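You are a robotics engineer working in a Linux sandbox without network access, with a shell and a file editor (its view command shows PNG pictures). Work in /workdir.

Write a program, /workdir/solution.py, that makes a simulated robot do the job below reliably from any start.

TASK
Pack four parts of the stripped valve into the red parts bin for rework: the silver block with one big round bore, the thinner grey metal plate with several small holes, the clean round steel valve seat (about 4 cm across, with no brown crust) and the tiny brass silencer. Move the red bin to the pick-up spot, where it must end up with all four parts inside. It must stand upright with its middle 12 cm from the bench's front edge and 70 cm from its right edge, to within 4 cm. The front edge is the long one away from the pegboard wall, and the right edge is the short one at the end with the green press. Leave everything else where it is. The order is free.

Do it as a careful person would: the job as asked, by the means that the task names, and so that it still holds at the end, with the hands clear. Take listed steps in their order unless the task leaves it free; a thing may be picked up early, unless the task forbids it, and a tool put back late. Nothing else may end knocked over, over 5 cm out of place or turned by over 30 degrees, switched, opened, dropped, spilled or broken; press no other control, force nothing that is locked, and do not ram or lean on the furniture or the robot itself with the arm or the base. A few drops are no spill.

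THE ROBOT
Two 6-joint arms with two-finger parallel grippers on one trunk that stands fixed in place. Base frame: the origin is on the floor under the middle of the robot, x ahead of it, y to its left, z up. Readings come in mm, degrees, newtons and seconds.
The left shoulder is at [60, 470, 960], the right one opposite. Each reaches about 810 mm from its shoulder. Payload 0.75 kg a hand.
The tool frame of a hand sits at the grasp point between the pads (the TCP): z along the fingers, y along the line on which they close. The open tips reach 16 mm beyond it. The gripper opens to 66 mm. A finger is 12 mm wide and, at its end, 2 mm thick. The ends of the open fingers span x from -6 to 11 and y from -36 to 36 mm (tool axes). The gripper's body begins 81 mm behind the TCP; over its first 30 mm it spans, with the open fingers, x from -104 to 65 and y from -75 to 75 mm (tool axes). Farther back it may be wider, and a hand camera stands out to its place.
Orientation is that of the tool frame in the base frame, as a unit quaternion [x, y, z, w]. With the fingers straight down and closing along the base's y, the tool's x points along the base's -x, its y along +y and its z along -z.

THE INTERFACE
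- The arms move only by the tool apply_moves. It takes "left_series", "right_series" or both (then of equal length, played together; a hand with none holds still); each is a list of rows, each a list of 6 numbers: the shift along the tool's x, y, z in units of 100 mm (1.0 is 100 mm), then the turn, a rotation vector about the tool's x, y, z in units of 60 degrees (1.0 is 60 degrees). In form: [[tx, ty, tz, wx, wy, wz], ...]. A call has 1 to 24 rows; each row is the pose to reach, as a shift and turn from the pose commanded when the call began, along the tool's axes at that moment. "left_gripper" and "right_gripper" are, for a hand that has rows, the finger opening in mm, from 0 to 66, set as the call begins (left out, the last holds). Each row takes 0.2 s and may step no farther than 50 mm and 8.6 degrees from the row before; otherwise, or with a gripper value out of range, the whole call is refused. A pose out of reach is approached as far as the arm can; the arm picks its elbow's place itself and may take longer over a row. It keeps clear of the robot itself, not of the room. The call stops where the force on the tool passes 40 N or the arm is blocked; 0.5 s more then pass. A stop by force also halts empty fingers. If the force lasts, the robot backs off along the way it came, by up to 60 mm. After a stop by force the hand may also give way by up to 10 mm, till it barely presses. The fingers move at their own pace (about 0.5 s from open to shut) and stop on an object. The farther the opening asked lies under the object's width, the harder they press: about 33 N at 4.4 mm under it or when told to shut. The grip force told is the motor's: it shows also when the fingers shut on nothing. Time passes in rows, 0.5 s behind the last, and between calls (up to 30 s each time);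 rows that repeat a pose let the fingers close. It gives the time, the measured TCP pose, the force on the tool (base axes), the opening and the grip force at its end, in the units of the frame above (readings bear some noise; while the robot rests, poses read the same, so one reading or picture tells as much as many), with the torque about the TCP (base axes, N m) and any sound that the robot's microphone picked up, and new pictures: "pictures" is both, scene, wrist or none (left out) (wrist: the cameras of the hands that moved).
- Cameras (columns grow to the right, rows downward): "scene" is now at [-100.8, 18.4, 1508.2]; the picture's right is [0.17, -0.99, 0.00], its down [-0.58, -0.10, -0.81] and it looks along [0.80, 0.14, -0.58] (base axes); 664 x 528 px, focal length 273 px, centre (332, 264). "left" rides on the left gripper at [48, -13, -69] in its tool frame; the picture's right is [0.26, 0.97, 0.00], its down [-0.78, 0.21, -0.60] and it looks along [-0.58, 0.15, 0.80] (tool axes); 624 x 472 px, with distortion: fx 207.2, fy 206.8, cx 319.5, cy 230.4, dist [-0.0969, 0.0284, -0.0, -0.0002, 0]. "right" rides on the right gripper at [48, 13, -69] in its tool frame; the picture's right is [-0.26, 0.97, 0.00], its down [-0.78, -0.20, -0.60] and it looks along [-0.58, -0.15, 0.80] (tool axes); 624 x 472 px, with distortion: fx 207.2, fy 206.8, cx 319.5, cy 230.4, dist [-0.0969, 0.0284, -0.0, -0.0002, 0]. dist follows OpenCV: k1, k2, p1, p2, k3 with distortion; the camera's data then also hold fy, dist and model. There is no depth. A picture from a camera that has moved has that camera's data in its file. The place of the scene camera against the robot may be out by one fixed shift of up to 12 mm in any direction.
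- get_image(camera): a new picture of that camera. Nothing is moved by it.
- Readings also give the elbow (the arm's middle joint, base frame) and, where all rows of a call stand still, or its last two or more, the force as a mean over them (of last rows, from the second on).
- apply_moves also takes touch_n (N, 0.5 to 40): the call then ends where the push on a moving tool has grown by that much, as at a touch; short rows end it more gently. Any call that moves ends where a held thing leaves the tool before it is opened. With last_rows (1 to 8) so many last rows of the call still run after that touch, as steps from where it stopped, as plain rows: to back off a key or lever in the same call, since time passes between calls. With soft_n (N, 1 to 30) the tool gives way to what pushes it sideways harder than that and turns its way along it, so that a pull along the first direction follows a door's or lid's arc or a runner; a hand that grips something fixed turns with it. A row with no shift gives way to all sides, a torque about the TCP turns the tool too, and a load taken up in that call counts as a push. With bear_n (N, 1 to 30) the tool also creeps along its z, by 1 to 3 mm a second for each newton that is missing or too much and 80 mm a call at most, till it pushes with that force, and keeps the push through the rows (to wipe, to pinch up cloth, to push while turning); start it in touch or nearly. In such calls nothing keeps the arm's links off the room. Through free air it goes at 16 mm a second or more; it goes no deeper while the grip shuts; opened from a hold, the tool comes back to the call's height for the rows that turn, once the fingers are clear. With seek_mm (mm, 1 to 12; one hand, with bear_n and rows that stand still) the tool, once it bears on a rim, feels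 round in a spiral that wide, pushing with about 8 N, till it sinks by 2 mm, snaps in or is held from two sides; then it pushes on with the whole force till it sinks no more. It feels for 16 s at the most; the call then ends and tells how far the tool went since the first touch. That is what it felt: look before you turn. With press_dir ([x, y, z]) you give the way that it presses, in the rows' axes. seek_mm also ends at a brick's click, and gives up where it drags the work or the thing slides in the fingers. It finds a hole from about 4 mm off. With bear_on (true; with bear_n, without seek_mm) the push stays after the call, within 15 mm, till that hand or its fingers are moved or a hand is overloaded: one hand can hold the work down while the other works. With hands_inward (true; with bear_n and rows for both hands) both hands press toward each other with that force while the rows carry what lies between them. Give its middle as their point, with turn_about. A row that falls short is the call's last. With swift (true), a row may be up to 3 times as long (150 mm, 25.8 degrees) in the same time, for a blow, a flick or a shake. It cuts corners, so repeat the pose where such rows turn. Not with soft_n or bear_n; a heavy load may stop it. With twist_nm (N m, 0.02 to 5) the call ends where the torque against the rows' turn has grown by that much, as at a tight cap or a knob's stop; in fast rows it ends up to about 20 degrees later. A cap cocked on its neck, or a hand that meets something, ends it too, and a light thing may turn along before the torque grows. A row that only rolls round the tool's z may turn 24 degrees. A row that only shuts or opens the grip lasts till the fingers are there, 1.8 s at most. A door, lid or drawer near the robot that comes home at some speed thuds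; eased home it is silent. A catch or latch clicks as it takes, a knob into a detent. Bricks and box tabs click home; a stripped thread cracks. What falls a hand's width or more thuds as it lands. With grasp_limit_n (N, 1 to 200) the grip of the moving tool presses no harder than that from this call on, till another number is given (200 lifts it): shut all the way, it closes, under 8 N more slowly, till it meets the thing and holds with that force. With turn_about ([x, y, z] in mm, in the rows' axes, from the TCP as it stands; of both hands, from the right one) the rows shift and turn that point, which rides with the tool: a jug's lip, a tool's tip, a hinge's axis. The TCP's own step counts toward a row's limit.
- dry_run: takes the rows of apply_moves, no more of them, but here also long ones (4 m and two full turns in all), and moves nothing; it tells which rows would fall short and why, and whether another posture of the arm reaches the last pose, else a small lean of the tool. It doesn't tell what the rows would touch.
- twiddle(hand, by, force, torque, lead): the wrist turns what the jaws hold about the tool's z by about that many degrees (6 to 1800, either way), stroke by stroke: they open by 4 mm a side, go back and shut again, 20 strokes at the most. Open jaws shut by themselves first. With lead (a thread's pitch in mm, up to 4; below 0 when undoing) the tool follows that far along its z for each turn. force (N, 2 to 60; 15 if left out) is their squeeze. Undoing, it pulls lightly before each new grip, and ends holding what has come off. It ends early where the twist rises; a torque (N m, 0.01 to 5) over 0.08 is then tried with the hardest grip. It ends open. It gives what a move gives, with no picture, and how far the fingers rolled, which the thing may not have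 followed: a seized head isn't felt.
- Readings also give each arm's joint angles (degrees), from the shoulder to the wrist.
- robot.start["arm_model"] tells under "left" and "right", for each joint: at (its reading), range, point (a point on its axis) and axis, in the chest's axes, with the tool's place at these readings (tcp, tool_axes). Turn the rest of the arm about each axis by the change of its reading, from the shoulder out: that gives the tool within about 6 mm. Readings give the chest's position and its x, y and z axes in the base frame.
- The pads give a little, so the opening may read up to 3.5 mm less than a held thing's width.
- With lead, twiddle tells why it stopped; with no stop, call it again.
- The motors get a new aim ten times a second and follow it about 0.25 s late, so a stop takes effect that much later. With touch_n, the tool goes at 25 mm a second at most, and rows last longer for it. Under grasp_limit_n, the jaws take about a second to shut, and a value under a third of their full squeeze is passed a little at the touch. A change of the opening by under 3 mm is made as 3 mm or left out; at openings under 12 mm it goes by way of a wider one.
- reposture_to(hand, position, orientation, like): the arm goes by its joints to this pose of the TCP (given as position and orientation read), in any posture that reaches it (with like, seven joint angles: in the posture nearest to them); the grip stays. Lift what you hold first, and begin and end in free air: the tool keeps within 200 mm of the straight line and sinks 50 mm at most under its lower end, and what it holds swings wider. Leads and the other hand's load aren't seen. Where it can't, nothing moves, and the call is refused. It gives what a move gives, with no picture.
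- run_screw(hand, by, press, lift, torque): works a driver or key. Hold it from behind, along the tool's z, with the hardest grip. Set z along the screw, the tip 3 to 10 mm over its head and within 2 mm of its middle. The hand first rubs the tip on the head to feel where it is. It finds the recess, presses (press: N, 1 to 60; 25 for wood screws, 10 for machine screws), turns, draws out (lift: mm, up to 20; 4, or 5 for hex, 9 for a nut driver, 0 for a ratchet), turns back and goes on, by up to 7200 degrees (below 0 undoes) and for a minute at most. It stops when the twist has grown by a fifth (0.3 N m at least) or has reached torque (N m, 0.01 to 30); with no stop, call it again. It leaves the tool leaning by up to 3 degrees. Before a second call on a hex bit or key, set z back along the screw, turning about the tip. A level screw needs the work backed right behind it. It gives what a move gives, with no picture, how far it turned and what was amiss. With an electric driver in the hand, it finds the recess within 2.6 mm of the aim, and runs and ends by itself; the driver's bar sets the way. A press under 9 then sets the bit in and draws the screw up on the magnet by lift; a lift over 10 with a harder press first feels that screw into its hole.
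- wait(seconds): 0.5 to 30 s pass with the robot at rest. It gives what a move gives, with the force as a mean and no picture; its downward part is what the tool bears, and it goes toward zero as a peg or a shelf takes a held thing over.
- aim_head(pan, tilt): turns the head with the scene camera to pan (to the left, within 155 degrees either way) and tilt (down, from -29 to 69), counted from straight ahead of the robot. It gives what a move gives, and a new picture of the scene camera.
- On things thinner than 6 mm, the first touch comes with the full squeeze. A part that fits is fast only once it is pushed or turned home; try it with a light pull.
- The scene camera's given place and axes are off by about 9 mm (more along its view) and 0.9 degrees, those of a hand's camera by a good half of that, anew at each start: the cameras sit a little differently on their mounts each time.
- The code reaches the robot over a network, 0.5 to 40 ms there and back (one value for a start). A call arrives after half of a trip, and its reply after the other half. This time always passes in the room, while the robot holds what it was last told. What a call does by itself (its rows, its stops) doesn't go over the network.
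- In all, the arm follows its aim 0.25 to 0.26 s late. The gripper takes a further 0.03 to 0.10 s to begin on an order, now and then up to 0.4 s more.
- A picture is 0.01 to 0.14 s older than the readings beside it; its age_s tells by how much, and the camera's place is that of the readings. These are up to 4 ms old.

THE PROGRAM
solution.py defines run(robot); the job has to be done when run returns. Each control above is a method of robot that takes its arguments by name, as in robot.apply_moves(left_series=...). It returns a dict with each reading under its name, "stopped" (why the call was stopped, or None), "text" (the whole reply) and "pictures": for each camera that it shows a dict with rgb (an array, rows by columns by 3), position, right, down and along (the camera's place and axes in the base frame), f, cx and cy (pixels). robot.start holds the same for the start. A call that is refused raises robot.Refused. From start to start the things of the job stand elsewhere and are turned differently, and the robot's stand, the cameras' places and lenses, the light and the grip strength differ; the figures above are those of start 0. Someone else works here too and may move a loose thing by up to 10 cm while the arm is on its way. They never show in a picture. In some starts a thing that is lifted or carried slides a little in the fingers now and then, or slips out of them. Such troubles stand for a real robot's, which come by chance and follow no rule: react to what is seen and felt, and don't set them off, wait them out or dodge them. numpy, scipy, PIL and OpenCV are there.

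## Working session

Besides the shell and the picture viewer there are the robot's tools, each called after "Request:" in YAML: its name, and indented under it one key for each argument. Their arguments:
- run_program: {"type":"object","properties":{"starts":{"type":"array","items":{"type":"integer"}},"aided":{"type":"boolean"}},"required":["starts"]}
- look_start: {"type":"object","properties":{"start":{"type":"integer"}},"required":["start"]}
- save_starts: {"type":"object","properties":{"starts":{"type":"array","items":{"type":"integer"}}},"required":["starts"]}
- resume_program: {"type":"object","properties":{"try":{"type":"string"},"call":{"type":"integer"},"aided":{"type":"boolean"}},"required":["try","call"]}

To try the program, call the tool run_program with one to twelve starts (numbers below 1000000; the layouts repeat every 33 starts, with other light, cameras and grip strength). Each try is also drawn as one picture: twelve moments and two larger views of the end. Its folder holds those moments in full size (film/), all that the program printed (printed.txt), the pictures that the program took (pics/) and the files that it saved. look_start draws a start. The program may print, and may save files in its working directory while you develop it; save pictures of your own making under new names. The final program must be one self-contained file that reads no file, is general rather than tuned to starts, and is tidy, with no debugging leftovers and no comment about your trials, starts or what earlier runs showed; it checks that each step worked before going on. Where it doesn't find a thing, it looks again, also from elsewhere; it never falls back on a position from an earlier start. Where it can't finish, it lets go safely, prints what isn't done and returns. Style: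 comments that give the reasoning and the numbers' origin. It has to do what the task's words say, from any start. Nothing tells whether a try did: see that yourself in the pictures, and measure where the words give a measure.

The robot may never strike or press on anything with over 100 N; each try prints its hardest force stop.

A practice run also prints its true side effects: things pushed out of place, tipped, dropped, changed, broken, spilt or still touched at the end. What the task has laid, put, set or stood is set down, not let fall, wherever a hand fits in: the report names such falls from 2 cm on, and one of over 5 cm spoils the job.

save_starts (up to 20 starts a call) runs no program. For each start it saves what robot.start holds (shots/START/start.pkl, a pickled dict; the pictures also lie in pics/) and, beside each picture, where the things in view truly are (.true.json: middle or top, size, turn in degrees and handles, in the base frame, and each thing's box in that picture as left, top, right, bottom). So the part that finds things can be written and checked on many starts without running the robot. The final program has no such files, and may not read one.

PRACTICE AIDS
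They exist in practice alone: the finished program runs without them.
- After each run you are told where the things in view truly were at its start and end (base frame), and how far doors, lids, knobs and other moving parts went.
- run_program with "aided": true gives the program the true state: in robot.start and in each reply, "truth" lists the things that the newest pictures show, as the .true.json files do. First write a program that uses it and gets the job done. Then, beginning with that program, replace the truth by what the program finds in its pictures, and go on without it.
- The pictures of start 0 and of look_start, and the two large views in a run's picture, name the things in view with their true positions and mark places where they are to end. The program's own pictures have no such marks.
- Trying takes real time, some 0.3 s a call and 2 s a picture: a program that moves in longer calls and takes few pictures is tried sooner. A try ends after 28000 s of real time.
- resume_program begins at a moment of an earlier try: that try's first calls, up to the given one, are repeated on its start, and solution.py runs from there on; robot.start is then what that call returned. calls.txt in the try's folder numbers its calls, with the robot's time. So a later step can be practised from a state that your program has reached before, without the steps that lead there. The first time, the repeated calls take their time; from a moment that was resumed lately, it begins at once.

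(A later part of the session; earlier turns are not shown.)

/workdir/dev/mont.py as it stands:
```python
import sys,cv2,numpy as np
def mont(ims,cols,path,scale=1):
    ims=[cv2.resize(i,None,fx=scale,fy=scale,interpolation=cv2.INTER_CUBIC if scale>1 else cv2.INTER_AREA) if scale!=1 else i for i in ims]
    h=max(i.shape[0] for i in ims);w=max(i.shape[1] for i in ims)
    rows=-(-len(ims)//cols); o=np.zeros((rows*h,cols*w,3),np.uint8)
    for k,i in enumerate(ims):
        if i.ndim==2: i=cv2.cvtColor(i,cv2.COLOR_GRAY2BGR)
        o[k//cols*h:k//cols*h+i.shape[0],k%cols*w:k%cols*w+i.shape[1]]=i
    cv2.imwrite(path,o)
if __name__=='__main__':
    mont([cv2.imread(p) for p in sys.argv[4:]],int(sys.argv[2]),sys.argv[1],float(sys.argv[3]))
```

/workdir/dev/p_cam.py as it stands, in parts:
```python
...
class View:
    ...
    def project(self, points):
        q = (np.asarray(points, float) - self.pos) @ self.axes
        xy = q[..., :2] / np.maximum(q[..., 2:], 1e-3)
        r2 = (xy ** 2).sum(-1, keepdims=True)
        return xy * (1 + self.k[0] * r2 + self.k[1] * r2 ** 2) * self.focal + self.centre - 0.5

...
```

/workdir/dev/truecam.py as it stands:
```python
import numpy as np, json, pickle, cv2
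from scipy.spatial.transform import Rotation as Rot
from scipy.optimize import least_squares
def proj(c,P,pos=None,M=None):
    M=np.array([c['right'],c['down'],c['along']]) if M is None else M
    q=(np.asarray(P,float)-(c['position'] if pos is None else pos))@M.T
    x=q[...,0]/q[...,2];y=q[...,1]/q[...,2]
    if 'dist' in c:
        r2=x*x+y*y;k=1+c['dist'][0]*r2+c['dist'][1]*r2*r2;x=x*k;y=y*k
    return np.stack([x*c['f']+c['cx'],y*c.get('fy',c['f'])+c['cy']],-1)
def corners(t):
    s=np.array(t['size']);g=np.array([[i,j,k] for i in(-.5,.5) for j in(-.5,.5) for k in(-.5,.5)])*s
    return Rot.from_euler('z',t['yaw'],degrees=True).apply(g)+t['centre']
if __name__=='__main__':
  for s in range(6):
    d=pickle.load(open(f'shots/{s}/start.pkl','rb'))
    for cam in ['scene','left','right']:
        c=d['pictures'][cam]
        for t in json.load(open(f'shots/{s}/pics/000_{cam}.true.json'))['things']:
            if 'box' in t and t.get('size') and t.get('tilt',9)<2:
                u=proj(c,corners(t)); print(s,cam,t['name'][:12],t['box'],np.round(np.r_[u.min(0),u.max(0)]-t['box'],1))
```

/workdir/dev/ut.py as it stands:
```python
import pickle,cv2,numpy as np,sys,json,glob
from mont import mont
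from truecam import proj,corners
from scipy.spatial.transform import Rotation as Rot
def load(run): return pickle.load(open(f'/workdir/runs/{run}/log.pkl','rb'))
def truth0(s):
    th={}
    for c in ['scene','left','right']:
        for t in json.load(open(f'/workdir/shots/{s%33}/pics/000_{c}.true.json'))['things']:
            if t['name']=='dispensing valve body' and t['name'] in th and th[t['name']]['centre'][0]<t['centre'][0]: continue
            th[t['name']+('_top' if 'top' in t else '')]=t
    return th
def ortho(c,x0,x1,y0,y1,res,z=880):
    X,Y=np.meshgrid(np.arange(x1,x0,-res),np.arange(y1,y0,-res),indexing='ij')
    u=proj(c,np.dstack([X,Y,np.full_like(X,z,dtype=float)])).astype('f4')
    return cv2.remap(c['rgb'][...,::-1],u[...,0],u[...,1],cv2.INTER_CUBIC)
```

View /workdir/v/a.png

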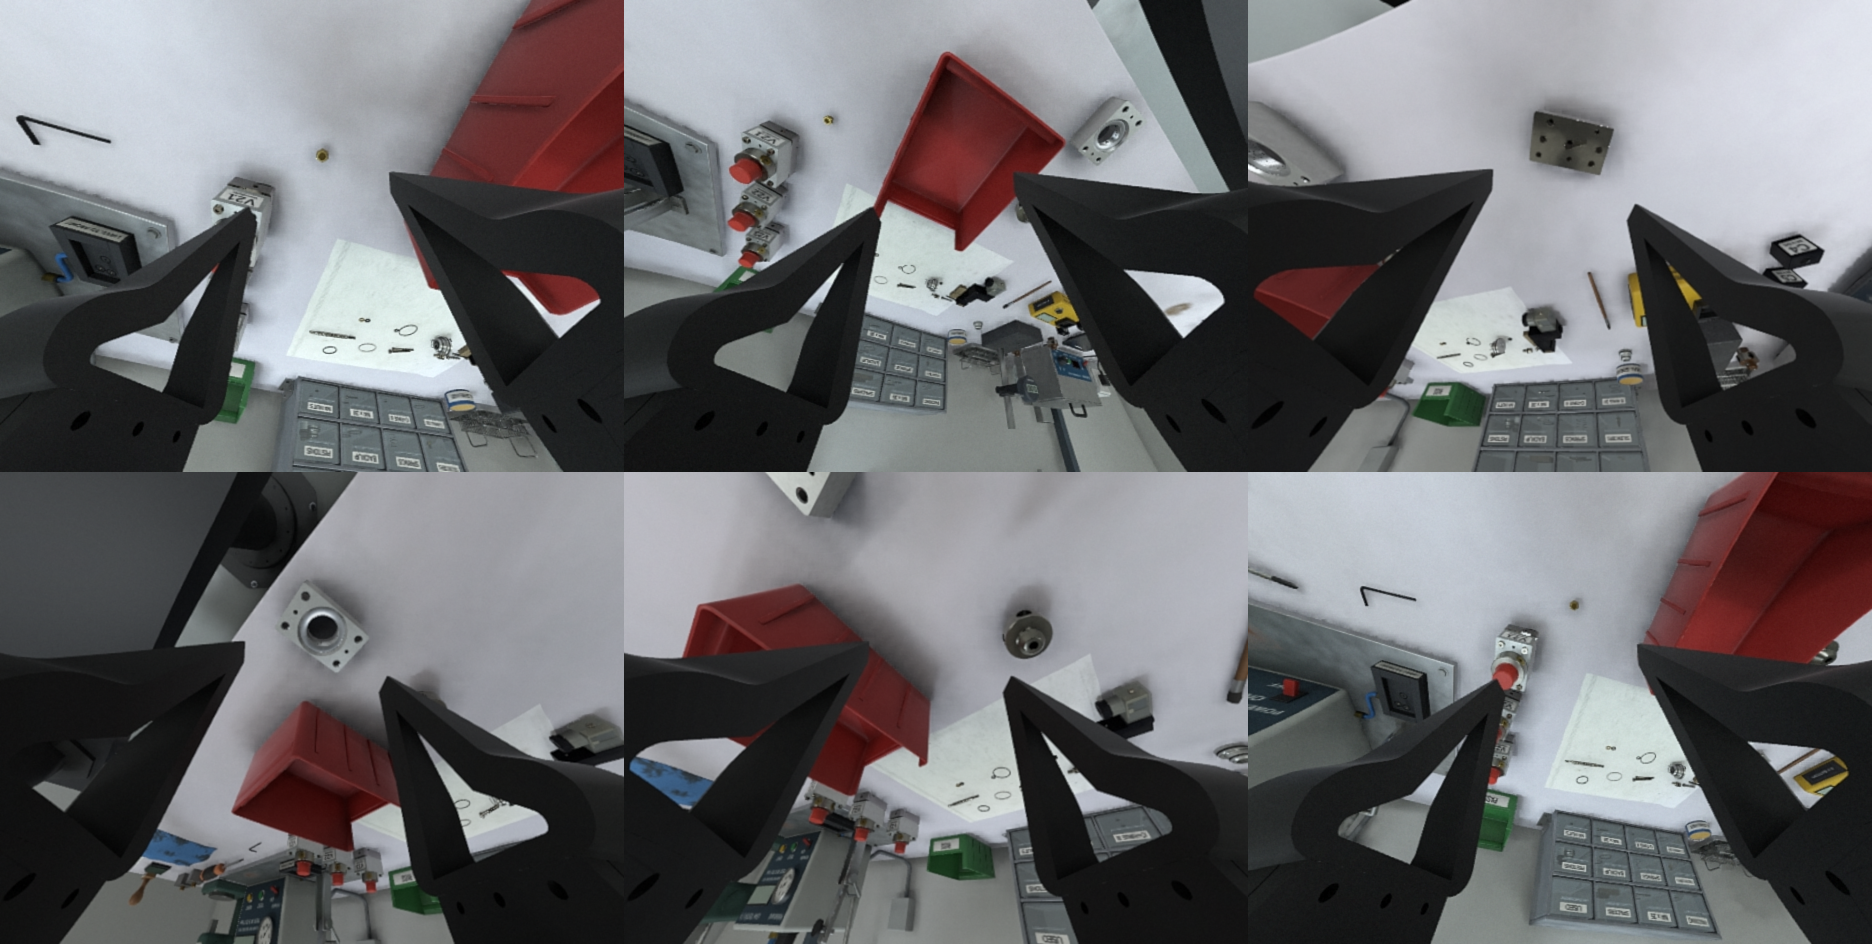

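```bash
cd /workdir
cd dev && cat > t_look.py <<'E'
from ut import *
from p_cam import *
ims=[]
for tag in ['cylinder block','manifold plate','valve seat']:
  for s in [0,1,3,6,7,8,9,10]:
    L=load(f'005_start{s}')
    r=[r for t,r,k in L if t==tag and r.get('pictures')][-1]
    v=View(r['pictures']['left']); T=[t for t in r['truth'] if t['name']==tag]
    u=v.project(np.array(T[0]['centre'])) if T else [330,150]
    ims.append(cv2.getRectSubPix(r['pictures']['left']['rgb'][...,::-1].copy(),(120,120),(float(u[0]),float(u[1]))))
mont(ims,8,'/workdir/v/a.png',2)
print(r['left_orientation'],r['left_position'],{k:v for k,v in r['pictures']['left'].items() if k!='rgb'})
E
python t_look.py
```

```text
[0.332, 0.943, -0.001, 0.002] [452.1, 149.4, 994.7] {'position': array([ 407.2,  170.6, 1063.7]), 'right': array([ 0.4055,  0.914 , -0.0012]), 'down': array([ 0.7322, -0.324 ,  0.599 ]), 'along': array([ 0.5472, -0.2439, -0.8007]), 'f': 207.2, 'cx': 319.5, 'cy': 230.4, 'fy': 206.8, 'dist': array([-0.0969,  0.0284, -0.    , -0.0002,  0.    ]), 'model': 'radial', 'age_s': 0.039}
```

View /workdir/v/a.png

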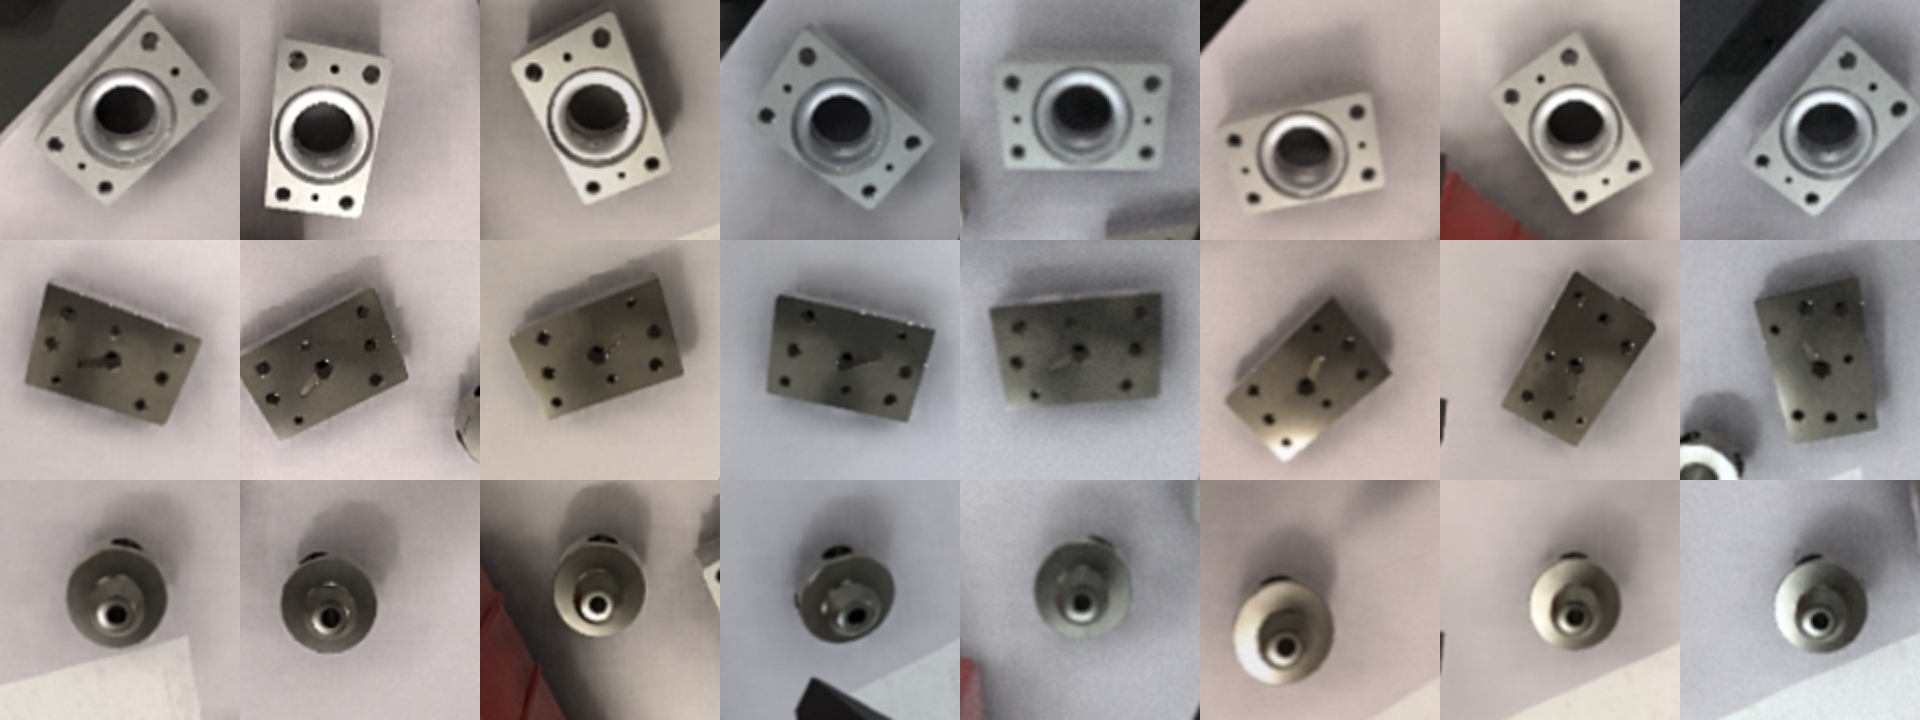

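```bash
cd /workdir/dev && mkdir -p src && cat > src/a_base.py <<'E'
from collections import namedtuple
from itertools import product

import cv2
import numpy as np
from scipy import ndimage, optimize
from scipy.spatial.transform import Rotation

BENCH_Z = 880.0     # the bench top over the floor, which is the base frame's z = 0
X, Y, Z = np.eye(3)


class Trouble(Exception):
    """A step did not work; the job looks afresh and takes it up again."""


def turn(rotvec):
    return Rotation.from_rotvec(np.asarray(rotvec, float), degrees=True).as_matrix()


def heading(degrees):
    return np.array([np.cos(np.radians(degrees)), np.sin(np.radians(degrees)), 0.0])


def bearing(vector):
    return np.degrees(np.arctan2(vector[1], vector[0]))


def wrap(degrees, period=360):
    return (degrees + period / 2) % period - period / 2


def apart(a, b):
    """Distance between two places as seen from above."""
    return np.hypot(a[0] - b[0], a[1] - b[1])


def grid(*axes):
    return np.array(list(product(*axes)), float)


def placed(points, pose):
    """Points of a thing that stands at pose = (x, y, z of its underside, yaw)."""
    return np.asarray(points, float) @ turn(Z * pose[3]).T + pose[:3]


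def within(points, pose):
    """The reverse of placed."""
    return (np.asarray(points, float) - pose[:3]) @ turn(Z * pose[3])

E
cat > src/b_view.py <<'E'

# ------------------------------------------------------------------ pictures

class View:
    """A picture and the camera that took it."""

    def __init__(self, picture):
        self.rgb = picture["rgb"].astype(np.float32)
        self.place = np.array(picture["position"], float)
        self.axes = Rotation.from_matrix(np.c_[picture["right"], picture["down"], picture["along"]]).as_matrix()
        self.focal = np.array([picture["f"], picture.get("fy", picture["f"])])
        self.centre = np.array([picture["cx"], picture["cy"]]) - 0.5    # arrays count from a pixel's middle
        self.k1, self.k2 = picture.get("dist", (0, 0))[:2]
        self.hidden = np.zeros(self.rgb.shape[:2], bool)

    def moved(self, shift, rotvec=(0, 0, 0)):
        """The same picture with the camera shifted and turned along its own axes."""
        other = object.__new__(View)
        other.__dict__.update(self.__dict__, place=self.place + self.axes @ shift, axes=self.axes @ turn(rotvec))
        return other

    def stretch(self, xy):
        r2 = (xy ** 2).sum(-1, keepdims=True)
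        return 1 + self.k1 * r2 + self.k2 * r2 ** 2

    def project(self, points):
        seen = (np.asarray(points, float) - self.place) @ self.axes
        xy = seen[..., :2] / np.maximum(seen[..., 2:], 1e-3)
        return np.clip(xy * self.stretch(xy) * self.focal + self.centre, -1e4, 1e4)

    def on_level(self, pixels, z=BENCH_Z):
        """Where the rays through these pixels meet the height z."""
        xy = seen = (np.asarray(pixels, float) - self.centre) / self.focal
        for _ in range(8):
            xy = seen / self.stretch(xy)
        rays = np.concatenate([xy, np.ones_like(xy[..., :1])], -1) @ self.axes.T
        return self.place + rays * (z - self.place[2]) / rays[..., 2:]

    def sample(self, image, points):
        """The image at a rows x columns array of points; NaN where they are out of sight."""
        uv = self.project(points).astype(np.float32)
        return cv2.remap(image, uv[..., 0], uv[..., 1], cv2.INTER_LINEAR, borderValue=(np.nan,) * 4)

    def masked(self, image):
        image = image.astype(np.float32)
        image[self.hidden] = np.nan
        return image

    def tones(self):
        """Brightness and greenness as logarithms, so that steps don't depend on the light.

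        Bare metal is a little greener than the lilac bench (and much more so than the
        bin) even where it is just as bright, while a shadow is not. The factor 5 makes
        that step count about as much as a plain step in brightness.
        """
        log = np.log(self.rgb + 12)
        green = cv2.GaussianBlur(log[..., 1] - (log[..., 0] + log[..., 2]) / 2, (0, 0), 0.8)
        return self.masked(np.dstack([log.mean(2), 5 * green]))

    def redness(self):
        """1 on the bin's plastic, 0 on anything grey."""
        r, g = self.rgb[..., 0], self.rgb[..., 1]
        return self.masked(np.clip(((r - g) / (r + g + 25) - 0.12) / 0.16, 0, 1))


def sheet(middle, reach, step, z):
    """A level square of points round middle; rows run along x and columns along y."""
    steps = np.arange(-reach, reach + step / 2, step)
    x, y = np.meshgrid(middle[0] + steps, middle[1] + steps, indexing="ij")
    return np.dstack([x, y, np.full_like(x, z)])


def blur(image, sigma):
    """Gaussian blur that leaves out the NaNs."""
    known = np.isfinite(image).astype(np.float32)
    weight = cv2.GaussianBlur(known, (0, 0), sigma)
    return cv2.GaussianBlur(np.nan_to_num(image), (0, 0), sigma) / np.maximum(weight, 1e-6)

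E
cat > src/c_shape.py <<'E'

# ------------------------------------------------------------------ outlines

class Shape:
    """Outlines on a thing: points, outward normals, room on the inside, and if that is darker."""

    def __init__(self, *outlines):
        self.points, self.normals, self.room, self.dark = (np.concatenate(c) for c in zip(*outlines))

    def match(self, view, tones, poses, gap):
        """For each pose, 0..1: how plainly the picture steps across the outlines, gap mm to each side."""
        cos, sin = np.cos(np.radians(poses[:, 3:])), np.sin(np.radians(poses[:, 3:]))
        across = np.minimum(gap, self.room)[:, None] * self.normals
        x, y, z = np.vstack([self.points + across, self.points - across]).T
        points = np.stack([cos * x - sin * y, sin * x + cos * y, z + 0 * cos], -1) + poses[:, None, :3]
        outside, inside = np.split(view.sample(tones, points), 2, axis=1)
        step = outside - inside
        step = np.where(self.dark, step[..., 0], np.hypot(step[..., 0], step[..., 1]))
        return np.nan_to_num(step / (np.abs(step) + 0.2)).mean(1)    # saturates, so no glint decides alone

    def best(self, view, tones, poses, gap):
        scores = self.match(view, tones, poses, gap)
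        return poses[scores.argmax()], scores.max()

    def refine(self, view, tones, pose, twist=1.0):
        """Climb to the best pose near by. The thing's size in the picture gives its distance."""
        ray = placed(self.points.mean(0), pose) - view.place
        pixel = np.linalg.norm(ray) / view.focal[0]
        moves = grid(*[(0, -1, 1)] * 4) @ np.array([[1, 0, 0, 0], [0, 1, 0, 0], [*ray / 35, 0], [0, 0, 0, 2 * twist]])
        for size, gap in ((1.2, 2.5), (0.6, 1.5), (0.3, 1.0), (0.1, 1.0)):
            for _ in range(6):
                before = pose
                pose, _ = self.best(view, tones, pose + size * moves, gap * pixel)
                if np.array_equal(pose, before):
                    break
        return self.best(view, tones, pose[None], 1.5 * pixel)


def outline(points, normals, room, dark):
    return points, normals, np.full(len(points), room), np.full(len(points), dark)


def circle(x, y, z, radius, count, dark):
    normals = np.array([heading(a) for a in np.arange(count) * 360 / count])
    return outline([x, y, z] + radius * normals, normals, radius, dark)


def line(start, end, normal, count, dark):
    points = np.linspace(start, end, 2 * count + 1)[1::2]
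    return outline(points, np.tile(normal, (count, 1)), np.inf, dark)


def rectangle(width, length, z, dark):
    w, l = width / 2, length / 2
    return ([line((s * w, -l, z), (s * w, l, z), s * X, 10, dark) for s in (-1, 1)]
            + [line((-w, s * l, z), (w, s * l, z), s * Y, 7, dark) for s in (-1, 1)])

E
cat > t_part.py <<'E'
import sys
from ut import *
exec(''.join(open(f'src/{f}.py').read() for f in ['a_base','b_view','c_shape']))
np.set_printoptions(precision=2,suppress=True,linewidth=170)
SH={'cylinder block':(Shape(*rectangle(38,60,29,False),circle(0,0,24,11,12,True),*[circle(x,y,29,3,6,True) for x in(-12.5,12.5) for y in (-24,24)]),29),
'manifold plate':(Shape(*rectangle(38,61,17,False)),17),
'valve seat':(Shape(circle(0,0,24,18,28,False),circle(0,0,39,3,6,True)),24)}
ims=[]
for tag,(sh,h) in SH.items():
  for s in [0,1,3,6,7,8,9,10]:
    L=load(f'005_start{s}');out=[]
    for r in [r for t,r,k in L if t==tag and r.get('pictures')]:
        v=View(r['pictures']['left']); T=[t for t in r['truth'] if t['name']==tag][0];tn=v.tones()
        p=np.r_[T['centre'][:2],880,T['yaw']]
        a=np.arange(-24,25,3)
        q,_=sh.best(v,tn,p+grid(a,a,[0],np.arange(0,180,15) if 'seat' not in tag else [0]),4)
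        a=np.arange(-4,5,2)
        q,_=sh.best(v,tn,q+grid(a,a,[0],np.arange(0,180,5) if 'seat' not in tag else [0]),2.5)
        q,sc=sh.refine(v,tn,q,0 if 'seat' in tag else 1); d=q-p;d[3]=wrap(d[3],180);out+=[d,round(float(sc),2)]
    print(tag[:5],s,*out)
    P=placed(sheet([0,0],36,.3,h),q)
    ims.append(v.sample(v.rgb,P)[...,::-1].clip(0,255).astype('u1'))
mont(ims,8,'/workdir/v/a.png')
E
python t_part.py
```

```text
cylin 0 [-3.19  4.52  2.23  2.2 ] 0.68 [-2.4   4.62  3.08  2.6 ] 0.67
cylin 1 [ -8.18 -14.45   5.46   2.4 ] 0.76 [ -6.64 -11.44   2.6    2.8 ] 0.73
cylin 3 [-4.95  0.8  -2.67  2.4 ] 0.78 [-4.5   0.25 -1.3   2.4 ] 0.75
cylin 6 [0.8 1.1 0.  1. ] 0.68 [-0.6   0.89  0.43  0.6 ] 0.66
cylin 7 [-4.19  4.96  3.28  0.2 ] 0.65 [-4.62  3.62  3.06 -0.2 ] 0.63
cylin 8 [  4.73 -12.84  -1.1    0.6 ] 0.64 [  2.82 -12.03  -0.44   0.4 ] 0.63
cylin 9 [ 5.95  4.19 -2.83  2.8 ] 0.73 [ 4.66  3.9  -3.08  2.6 ] 0.72
cylin 10 [ 9.78  7.87  0.55 -2.  ] 0.7 [ 8.58  6.39  0.43 -2.6 ] 0.67
manif 0 [-2.94 -3.92 -1.2   2.8 ] 0.74 [-2.1 -3.4  0.   3. ] 0.75
manif 1 [ -6.45 -17.48   1.18   3.8 ] 0.73 [ -5.82 -14.31   0.95   4.6 ] 0.72
manif 3 [-4.19  0.88 -3.58  1.6 ] 0.69 [-3.59 -0.11 -3.3   2.  ] 0.68
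manif 6 [ 1.12  4.22 -3.01  0.4 ] 0.73 [ 0.24  2.93 -2.86  0.2 ] 0.75
manif 7 [-3.85  2.26 -1.78  0.4 ] 0.69 [-4.2  1.5  0.  -0.6] 0.67
manif 8 [ 8.08 -9.22 -3.51  0.8 ] 0.61 [ 5.37 -9.63 -2.37  0.8 ] 0.64
manif 9 [ 5.02  6.07 -4.75  3.8 ] 0.75 [ 3.83  5.43 -3.76  3.4 ] 0.72
manif 10 [ 4.53  9.59 -2.4  -0.8 ] 0.65 [ 4.84  7.11 -2.77 -1.4 ] 0.61
valve 0 [-3.  -1.3  0.   0. ] 0.81 [-0.96 -1.03 -0.43  0.  ] 0.78
valve 1 [ -2.58 -13.19   1.59   0.  ] 0.74 [ -2.73 -11.47   2.67   0.  ] 0.76
valve 3 [-4.06  1.3  -2.02  0.  ] 0.75 [-4.02  1.36 -0.94  0.  ] 0.75
valve 6 [ 1.69 -0.3  -4.91  0.  ] 0.7 [-0.9  1.9  0.   0. ] 0.77
valve 7 [-1.98  4.72 -0.6   0.  ] 0.68 [-3.51  3.8   2.69  0.  ] 0.63
valve 8 [  5.07 -12.33   4.41   0.  ] 0.65 [  2.84 -16.63  -1.26   0.  ] 0.68
valve 9 [ 5.24  4.6  -3.89  0.  ] 0.71 [ 4.89  4.67 -5.36  0.  ] 0.72
valve 10 [ 5.93  8.56 -2.98  0.  ] 0.71 [ 5.9   6.09 -2.24  0.  ] 0.73
```

View /workdir/v/a.png

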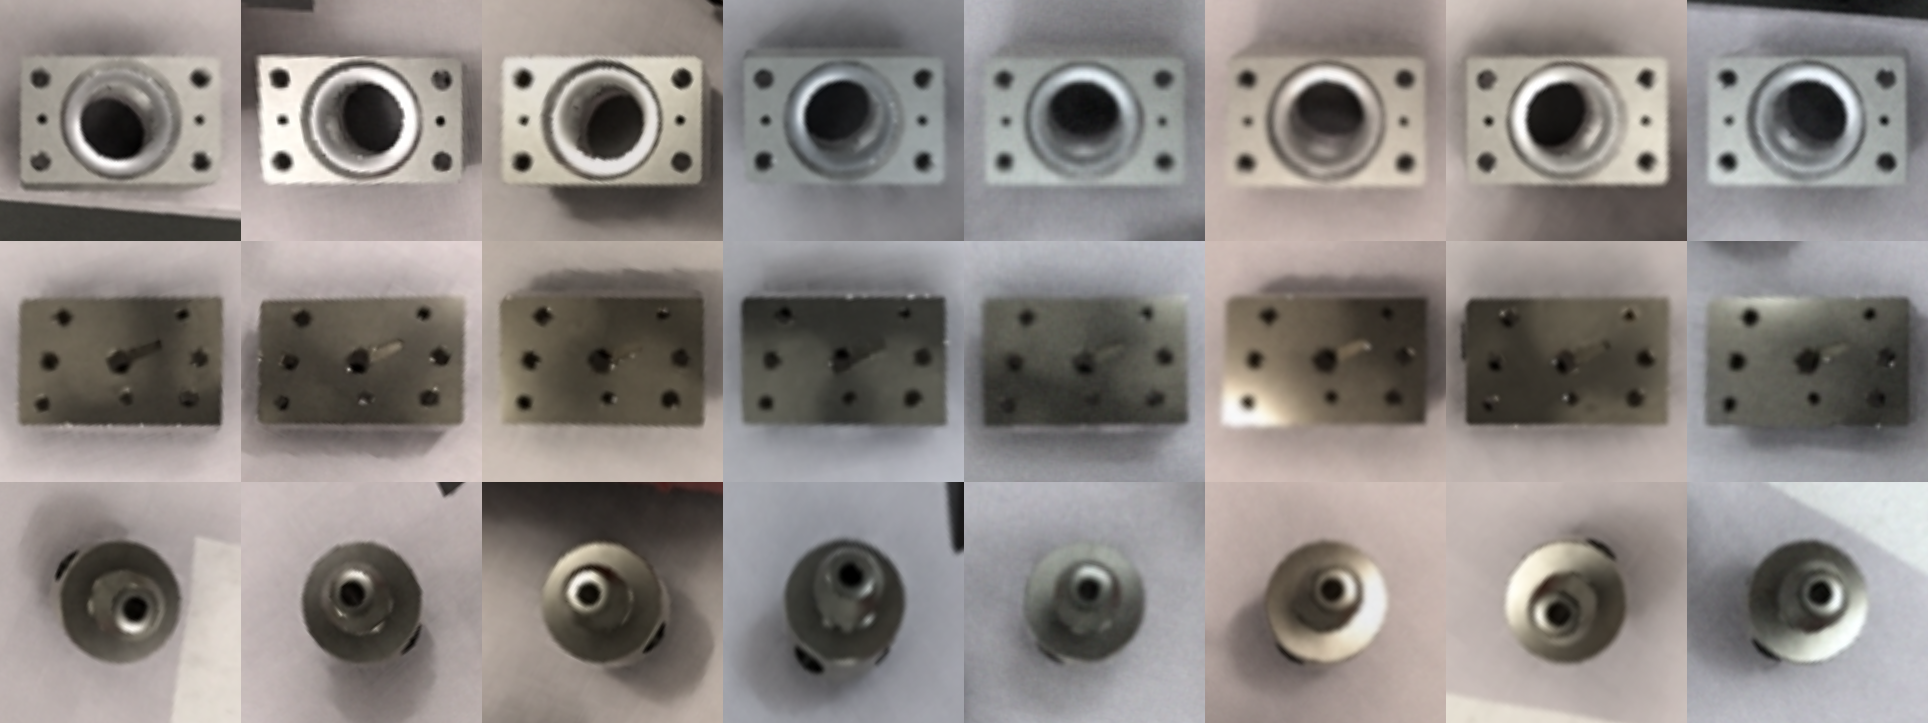

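```bash
cd /workdir/dev && cat > t_tip3.py <<'E'
from ut import *
exec(''.join(open(f'src/{f}.py').read() for f in ['a_base','b_view','c_shape']))
np.set_printoptions(precision=2,suppress=True,linewidth=170)
def toolview(r,h):
    v=View(r['pictures'][h]);p=np.array(r[h+'_position']);R=Rot.from_quat(r[h+'_orientation']).as_matrix()
    v.place=R.T@(v.place-p);v.axes=R.T@v.axes;return v
def tips(d,w,cam):
    t,a,b,c,e=d;o=[]
    for s in(-1,1):
        q=np.array([[-t-a*25,s*w/2,-9],[-t,s*w/2,16],[t,s*w/2,16],[t,s*(w/2+e),16],[t+b*20,s*(w/2+e+c*20),-4]])
        for i,n in((0,10),(1,10),(3,10)):
            nn=np.cross(q[i+1]-q[i],q[i]-cam)*s;o.append(line(q[i],q[i+1],nn/np.linalg.norm(nn),n,True))
    return Shape(*o)
data=[]
for s in [0,1,3,6,7,8,9,10]:
    L=load(f'005_start{s}')
    for h in['left','right']:
        vs=[toolview(r,h) for t,r,k in L if h in r.get('pictures',{}) and t!='start']
        v=vs[0]; v.rgb=np.max([x.rgb for x in vs[:3]],0); data.append((v,v.tones()))
d=np.array([5.5,.25,.4,.4,1.5]);a=np.arange(-14,14.1,2)
for it in range(4):
    Q=[]
    for v,tn in data:
        sh=tips(d,65.9,v.place); q,_=sh.best(v,tn,grid(a,a,a,[0]),2); Q.append(sh.refine(v,tn,q,0))
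    print(d,np.mean([x[1] for x in Q]),np.mean([x[0] for x in Q],0))
    f=lambda d:-np.mean([tips(d,65.9,v.place).match(v,tn,q[None],.6)[0] for (v,tn),(q,_) in zip(data,Q)])
    d=optimize.minimize(f,d,method='Nelder-Mead',options=dict(maxfev=200,initial_simplex=d+np.vstack([np.zeros(5),np.diag([.5,.05,.05,.05,.5])]))).x
ims=[]
for (v,tn),(q,sc) in zip(data,Q):
    print(q[:3],(-q[:3])@v.axes,round(float(sc),2))
    im=cv2.resize(v.rgb[...,::-1].astype('u1'),None,fx=3,fy=3,interpolation=cv2.INTER_CUBIC)
    for u in v.project(tips(d,65.9,v.place).points+q[:3]): cv2.circle(im,tuple(np.rint(u*3+1).astype(int)),2,(0,0,255),-1)
    ims.append(im[140*3:290*3,180*3:470*3])
mont(ims[:4],2,'/workdir/v/a.png')
E
python t_tip3.py
```

```text
[5.5  0.25 0.4  0.4  1.5 ] 0.54529554 [ 4.25  0.57 -3.95  0.  ]
[4.43 0.25 0.16 0.52 2.56] 0.8420434 [ 4.27  0.53 -2.68  0.  ]
[4.71 0.21 0.19 0.51 0.73] 0.8480778 [ 4.2   0.54 -2.59  0.  ]
[4.73 0.2  0.19 0.5  0.85] 0.84850395 [ 4.14  0.54 -2.55  0.  ]
[ 2.79 -2.8  -3.16] [2.   0.85 4.57] 0.86
[ 0.45  1.21 -5.41] [-1.06 -2.63  4.78] 0.85
[ 5.5   1.42 -0.89] [-2.77  3.44  3.68] 0.86
[  1.55   8.05 -14.73] [-7.38 -5.96 13.93] 0.86
[ 4.97 -4.78  0.22] [3.34 4.97 3.42] 0.86
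[3.4  4.01 3.84] [-3.01  5.76 -0.51] 0.87
[ 6.93 -1.7  -0.49] [-0.13  5.43  4.65] 0.86
[ 4.63  1.13 -0.22] [0.09 3.69 3.02] 0.85
[ 6.72 -7.33 -4.98] [5.37 3.75 8.99] 0.83
[ 3.28  0.88 -1.13] [-0.02  2.05  2.94] 0.86
[ 1.45 -1.03  1.09] [0.63 1.98 0.12] 0.85
[ 1.97 -0.94  0.22] [1.41 1.47 0.81] 0.85
[6.04 4.73 1.55] [-6.1   4.65  1.51] 0.83
[ 5.71 -1.04 -2.1 ] [2.46 2.95 4.83] 0.85
[ 2.64  1.78 -1.57] [-2.39  0.74  2.51] 0.85
[  8.23   4.97 -13.09] [-2.71 -0.4  16.  ] 0.82
```

View /workdir/v/a.png

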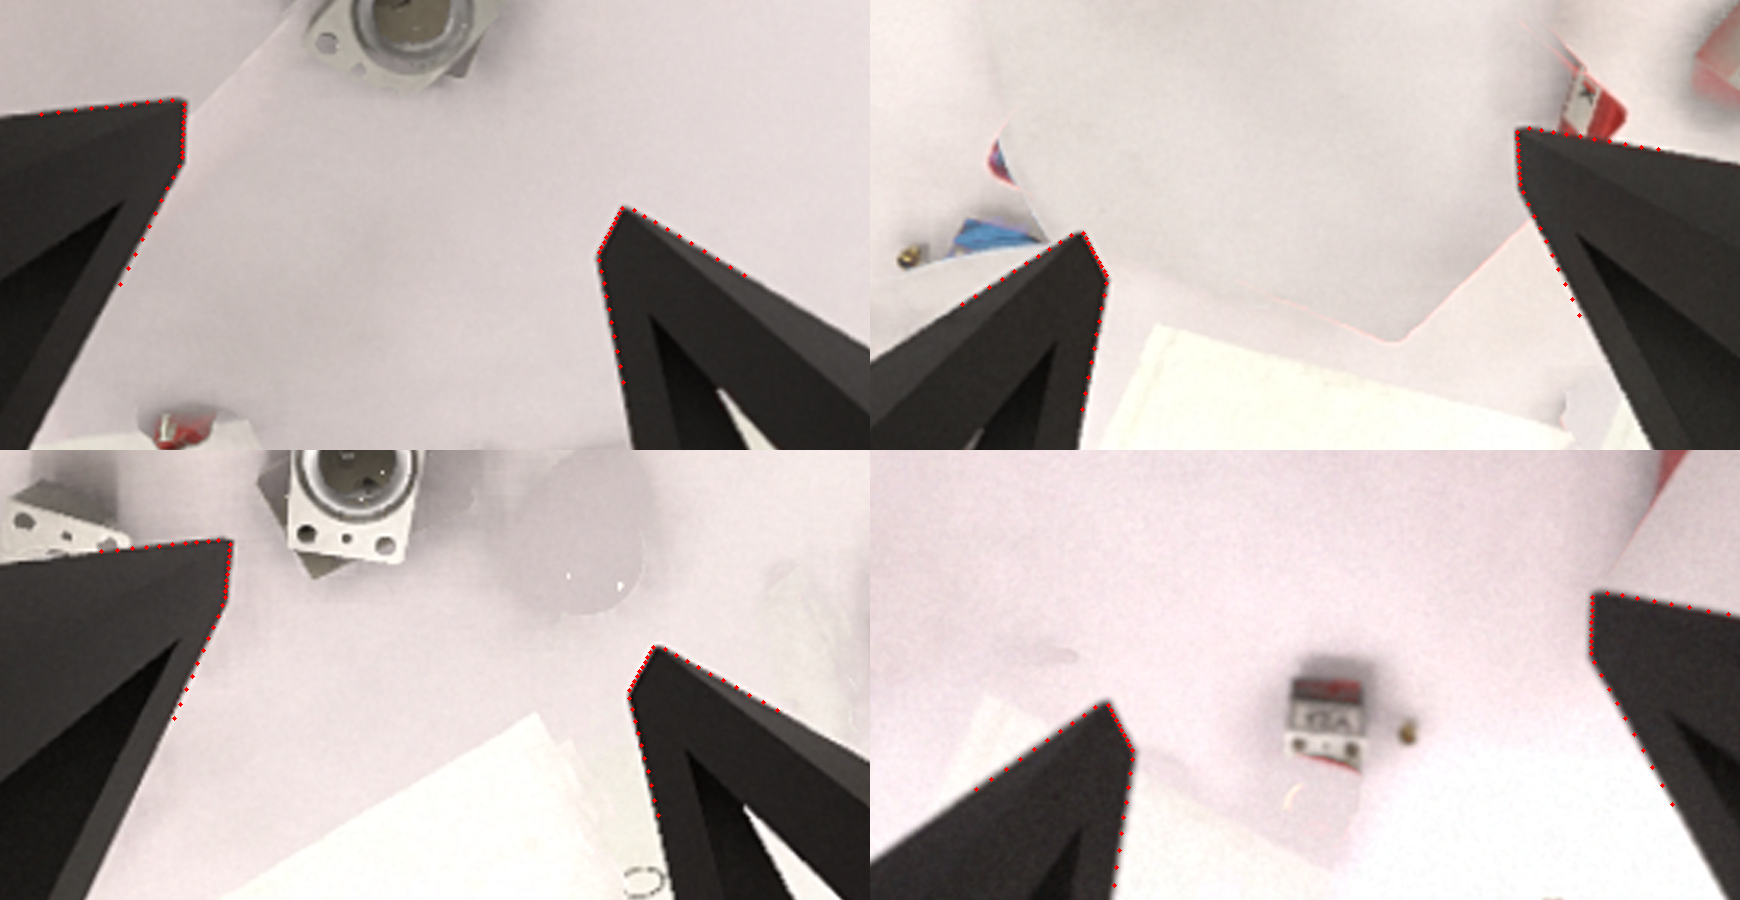

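```bash
cd /workdir/dev && cat > t_tip4.py <<'E'
from ut import *
exec(''.join(open(f'src/{f}.py').read() for f in ['a_base','b_view','c_shape']))
np.set_printoptions(precision=2,suppress=True,linewidth=170)
def toolview(r,h):
    v=View(r['pictures'][h]);p=np.array(r[h+'_position']);R=Rot.from_quat(r[h+'_orientation']).as_matrix()
    v.place=R.T@(v.place-p);v.axes=R.T@v.axes;return v
def tips(d,w,cam):
    t,a,b,c,e,toe,off=d;o=[];w=w+off
    for s in(-1,1):
        q=np.array([[-t-a*25,s*(w/2+toe*25),-9],[-t,s*w/2,16],[t,s*w/2,16],[t,s*(w/2+e),16],[t+b*20,s*(w/2+e+c*20),-4]])+[2.5,0,0]
        for i,n in((0,10),(1,10),(3,10)):
            nn=np.cross(q[i+1]-q[i],q[i]-cam)*s;o.append(line(q[i],q[i+1],nn/np.linalg.norm(nn),n,True))
    return Shape(*o)
L=load('004_start2');data=[]
for h in['left','right']:
    data.append([(v:=toolview(r,h),v.tones(),r[h+'_grip_width']) for t,r,k in L if h in r.get('pictures',{}) and t=='go'])
    print([x[2] for x in data[-1]])
d=np.array([4.7,.2,.2,.5,1,0,0]);a=np.arange(-14,14.1,2);Q=[]
for D in data:
    v,tn,w=D[0];sh=tips(d,w,v.place); q,_=sh.best(v,tn,grid(a,a,a,[0]),2); Q.append(sh.refine(v,tn,q,0)[0][:3])
x=np.r_[d,np.ravel(Q)];print(x)
def sc(x,g): return [[tips(x[:7],w,v.place).match(v,tn,np.r_[q,0][None],g)[0] for v,tn,w in D if w>15] for D,q in zip(data,x[7:].reshape(2,3))]
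for g in (1.2,.6,.5):
    x=optimize.minimize(lambda x:-np.mean(np.concatenate(sc(x,g))),x,method='Nelder-Mead',options=dict(maxfev=900,adaptive=True,initial_simplex=x+np.vstack([np.zeros(13),np.diag([.5,.05,.05,.05,.5,.05,1]+[1]*6)]))).x
    print(x,np.concatenate(sc(x,g)))
E
python t_tip4.py
```

```text
[66.1, 55.1, 45.0, 34.9, 25.0, 14.9, 0.0]
[66.1, 55.1, 45.0, 34.9, 25.0, 14.9, 0.0]
[ 4.7   0.2   0.2   0.5   1.    0.    0.    0.57  2.94  2.23  1.33  9.31 -6.21]
[ 4.74  0.34  0.22  0.46  1.29  0.1  -0.21  0.2   2.66  1.81  0.78  9.36 -6.4 ] [0.85 0.85 0.85 0.85 0.83 0.85 0.86 0.86 0.85 0.85]
[ 4.79  0.34  0.22  0.43  1.52  0.09 -0.13  0.49  3.05  1.93  1.04  9.32 -6.73] [0.84 0.84 0.84 0.83 0.81 0.82 0.83 0.84 0.83 0.83]
[ 4.77  0.34  0.22  0.43  1.62  0.1  -0.01  0.41  3.09  2.04  0.95  9.31 -6.58] [0.83 0.83 0.82 0.82 0.8  0.8  0.81 0.82 0.81 0.82]
```

```bash
cd /workdir/dev && cat e4.py | head -30; python - <<'E'
from ut import *
L=load('006_start0')
for i,(t,r,k) in enumerate(L):
    if r.get('pictures'): print(i,t,list(r['pictures']),r.get('left_position'),r.get('right_position'))
E
```

```text
def run(robot):
    b=B(robot)
    try:
        b.go('right',[200,-680,1150],down(-50))
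        # side views
        b.go('left',[400,300,1050],down(-20,30))
        b.go('left',[500,260,930],down(-20,35),pictures='wrist',hold=2,tag='side')
        b.go('left',[400,300,1000],down(-60,30))
        b.go('left',[340,165,930],down(-75,35),pictures='wrist',hold=2,tag='side')
        b.go('left',[340,165,1000],down(-75,35))
        b.go('left',[330,430,1000],down(-60,35))
        b.go('left',[340,420,925],down(-60,35),pictures='wrist',hold=2,tag='side')
        b.go('left',[340,450,1000],down(0))
        # touch tests on the bare bench
        for tn in [2,4,8]:
          for xy in [(340,480),(500,420)]:
            b.go('left',[*xy,925],down(0)); b.go('left',[*xy,925],down(0))
            b.go('left',[*xy,875],down(0),touch_n=tn,step=5,tag='touch%d'%tn,pictures='wrist')
            print(b.last['text'].split('\n')[0:2])
            r=b.log('z',robot.apply_moves(left_series=[[0,0,0,0,0,0]]*2)); print(r['left_position'],r['left_force'])
            r=b.log('z',robot.apply_moves(left_series=[[0,0,-.1,0,0,0]]*2)); print(r['left_position'],r['left_force'])
        b.go('left',[200,680,1150],down(50))
        b.go('right',[400,-300,1050],down(80,20))
        b.go('right',[420,-230,960],down(90,30),pictures='wrist',hold=2,tag='side')
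        b.go('right',[420,-230,1050],down(90,30))
        b.go('right',[300,-100,1020],down(10,30),pictures='wrist',hold=2,tag='side')
        b.go('right',[400,-100,1020],down(80,0),pictures='wrist',hold=2,tag='side')
        b.go('right',[560,-260,1020],down(45,25))
        b.go('right',[580,-235,915],down(50,25),pictures='wrist',hold=2,tag='side')
        b.go('right',[560,-260,1020],down(45,25))
0 start ['scene', 'right', 'left'] [245.5, 665.2, 1139.9] [274.3, -94.1, 1145.9]
3 side ['left'] [502.3, 256.8, 931.5] [197.6, -679.3, 1143.1]
5 side ['left'] [339.0, 168.5, 942.7] [197.8, -679.7, 1143.4]
8 side ['left'] [343.4, 423.0, 932.6] [197.8, -680.5, 1143.9]
12 touch2 ['left'] [340.8, 480.9, 896.5] [197.9, -680.9, 1144.1]
17 touch2 ['left'] [501.6, 418.8, 924.9] [197.9, -680.8, 1144.0]
22 touch4 ['left'] [339.1, 480.7, 919.4] [198.0, -680.7, 1143.9]
27 touch4 ['left'] [502.6, 419.5, 920.8] [198.0, -680.6, 1143.9]
32 touch8 ['left'] [341.6, 479.4, 896.7] [198.0, -680.6, 1143.8]
37 touch8 ['left'] [504.3, 418.5, 896.7] [198.0, -680.6, 1143.8]
42 side ['right'] [196.7, 680.9, 1151.8] [423.0, -226.1, 964.2]
44 side ['right'] [196.7, 681.1, 1152.0] [301.7, -104.4, 1034.1]
45 side ['right'] [196.7, 681.2, 1152.1] [399.2, -97.2, 1019.3]
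47 side ['right'] [196.9, 681.2, 1152.3] [582.4, -234.1, 933.3]
```

```bash
cd /workdir/dev && python - <<'E'
from ut import *
exec(''.join(open(f'src/{f}.py').read() for f in ['a_base','b_view','c_shape']))
ims=[]
for run,tag,i in [('005_start0','head',1),('005_start0','start',0),('005_start3','head',1)]:
    L=load(run); r=[r for t,r,k in L if t==tag][i]
    v=View(r['pictures']['scene']);p=np.array(r['right_position']);R=Rot.from_quat(r['right_orientation']).as_matrix()
    u0=v.project(p-70*R[:,2]);im=cv2.getRectSubPix(r['pictures']['scene']['rgb'][...,::-1].copy(),(161,161),tuple(map(float,u0)))
    im=(255*(im/255.)**.55).astype('u1');im=cv2.resize(im,None,fx=4,fy=4,interpolation=cv2.INTER_CUBIC)
    for q,c in [([48,13,-69],(0,0,255)),([0,33,16],(0,255,0)),([0,-33,16],(0,255,0)),([65,0,-81],(255,0,0)),([-104,0,-81],(255,255,0))]:
        u=(v.project(p+R@q)-u0+80.5)*4;cv2.circle(im,tuple(map(int,u)),4,c,-1)
    ims.append(im)
mont(ims,3,'/workdir/v/a.png')
E
```

```text
(no output)
```

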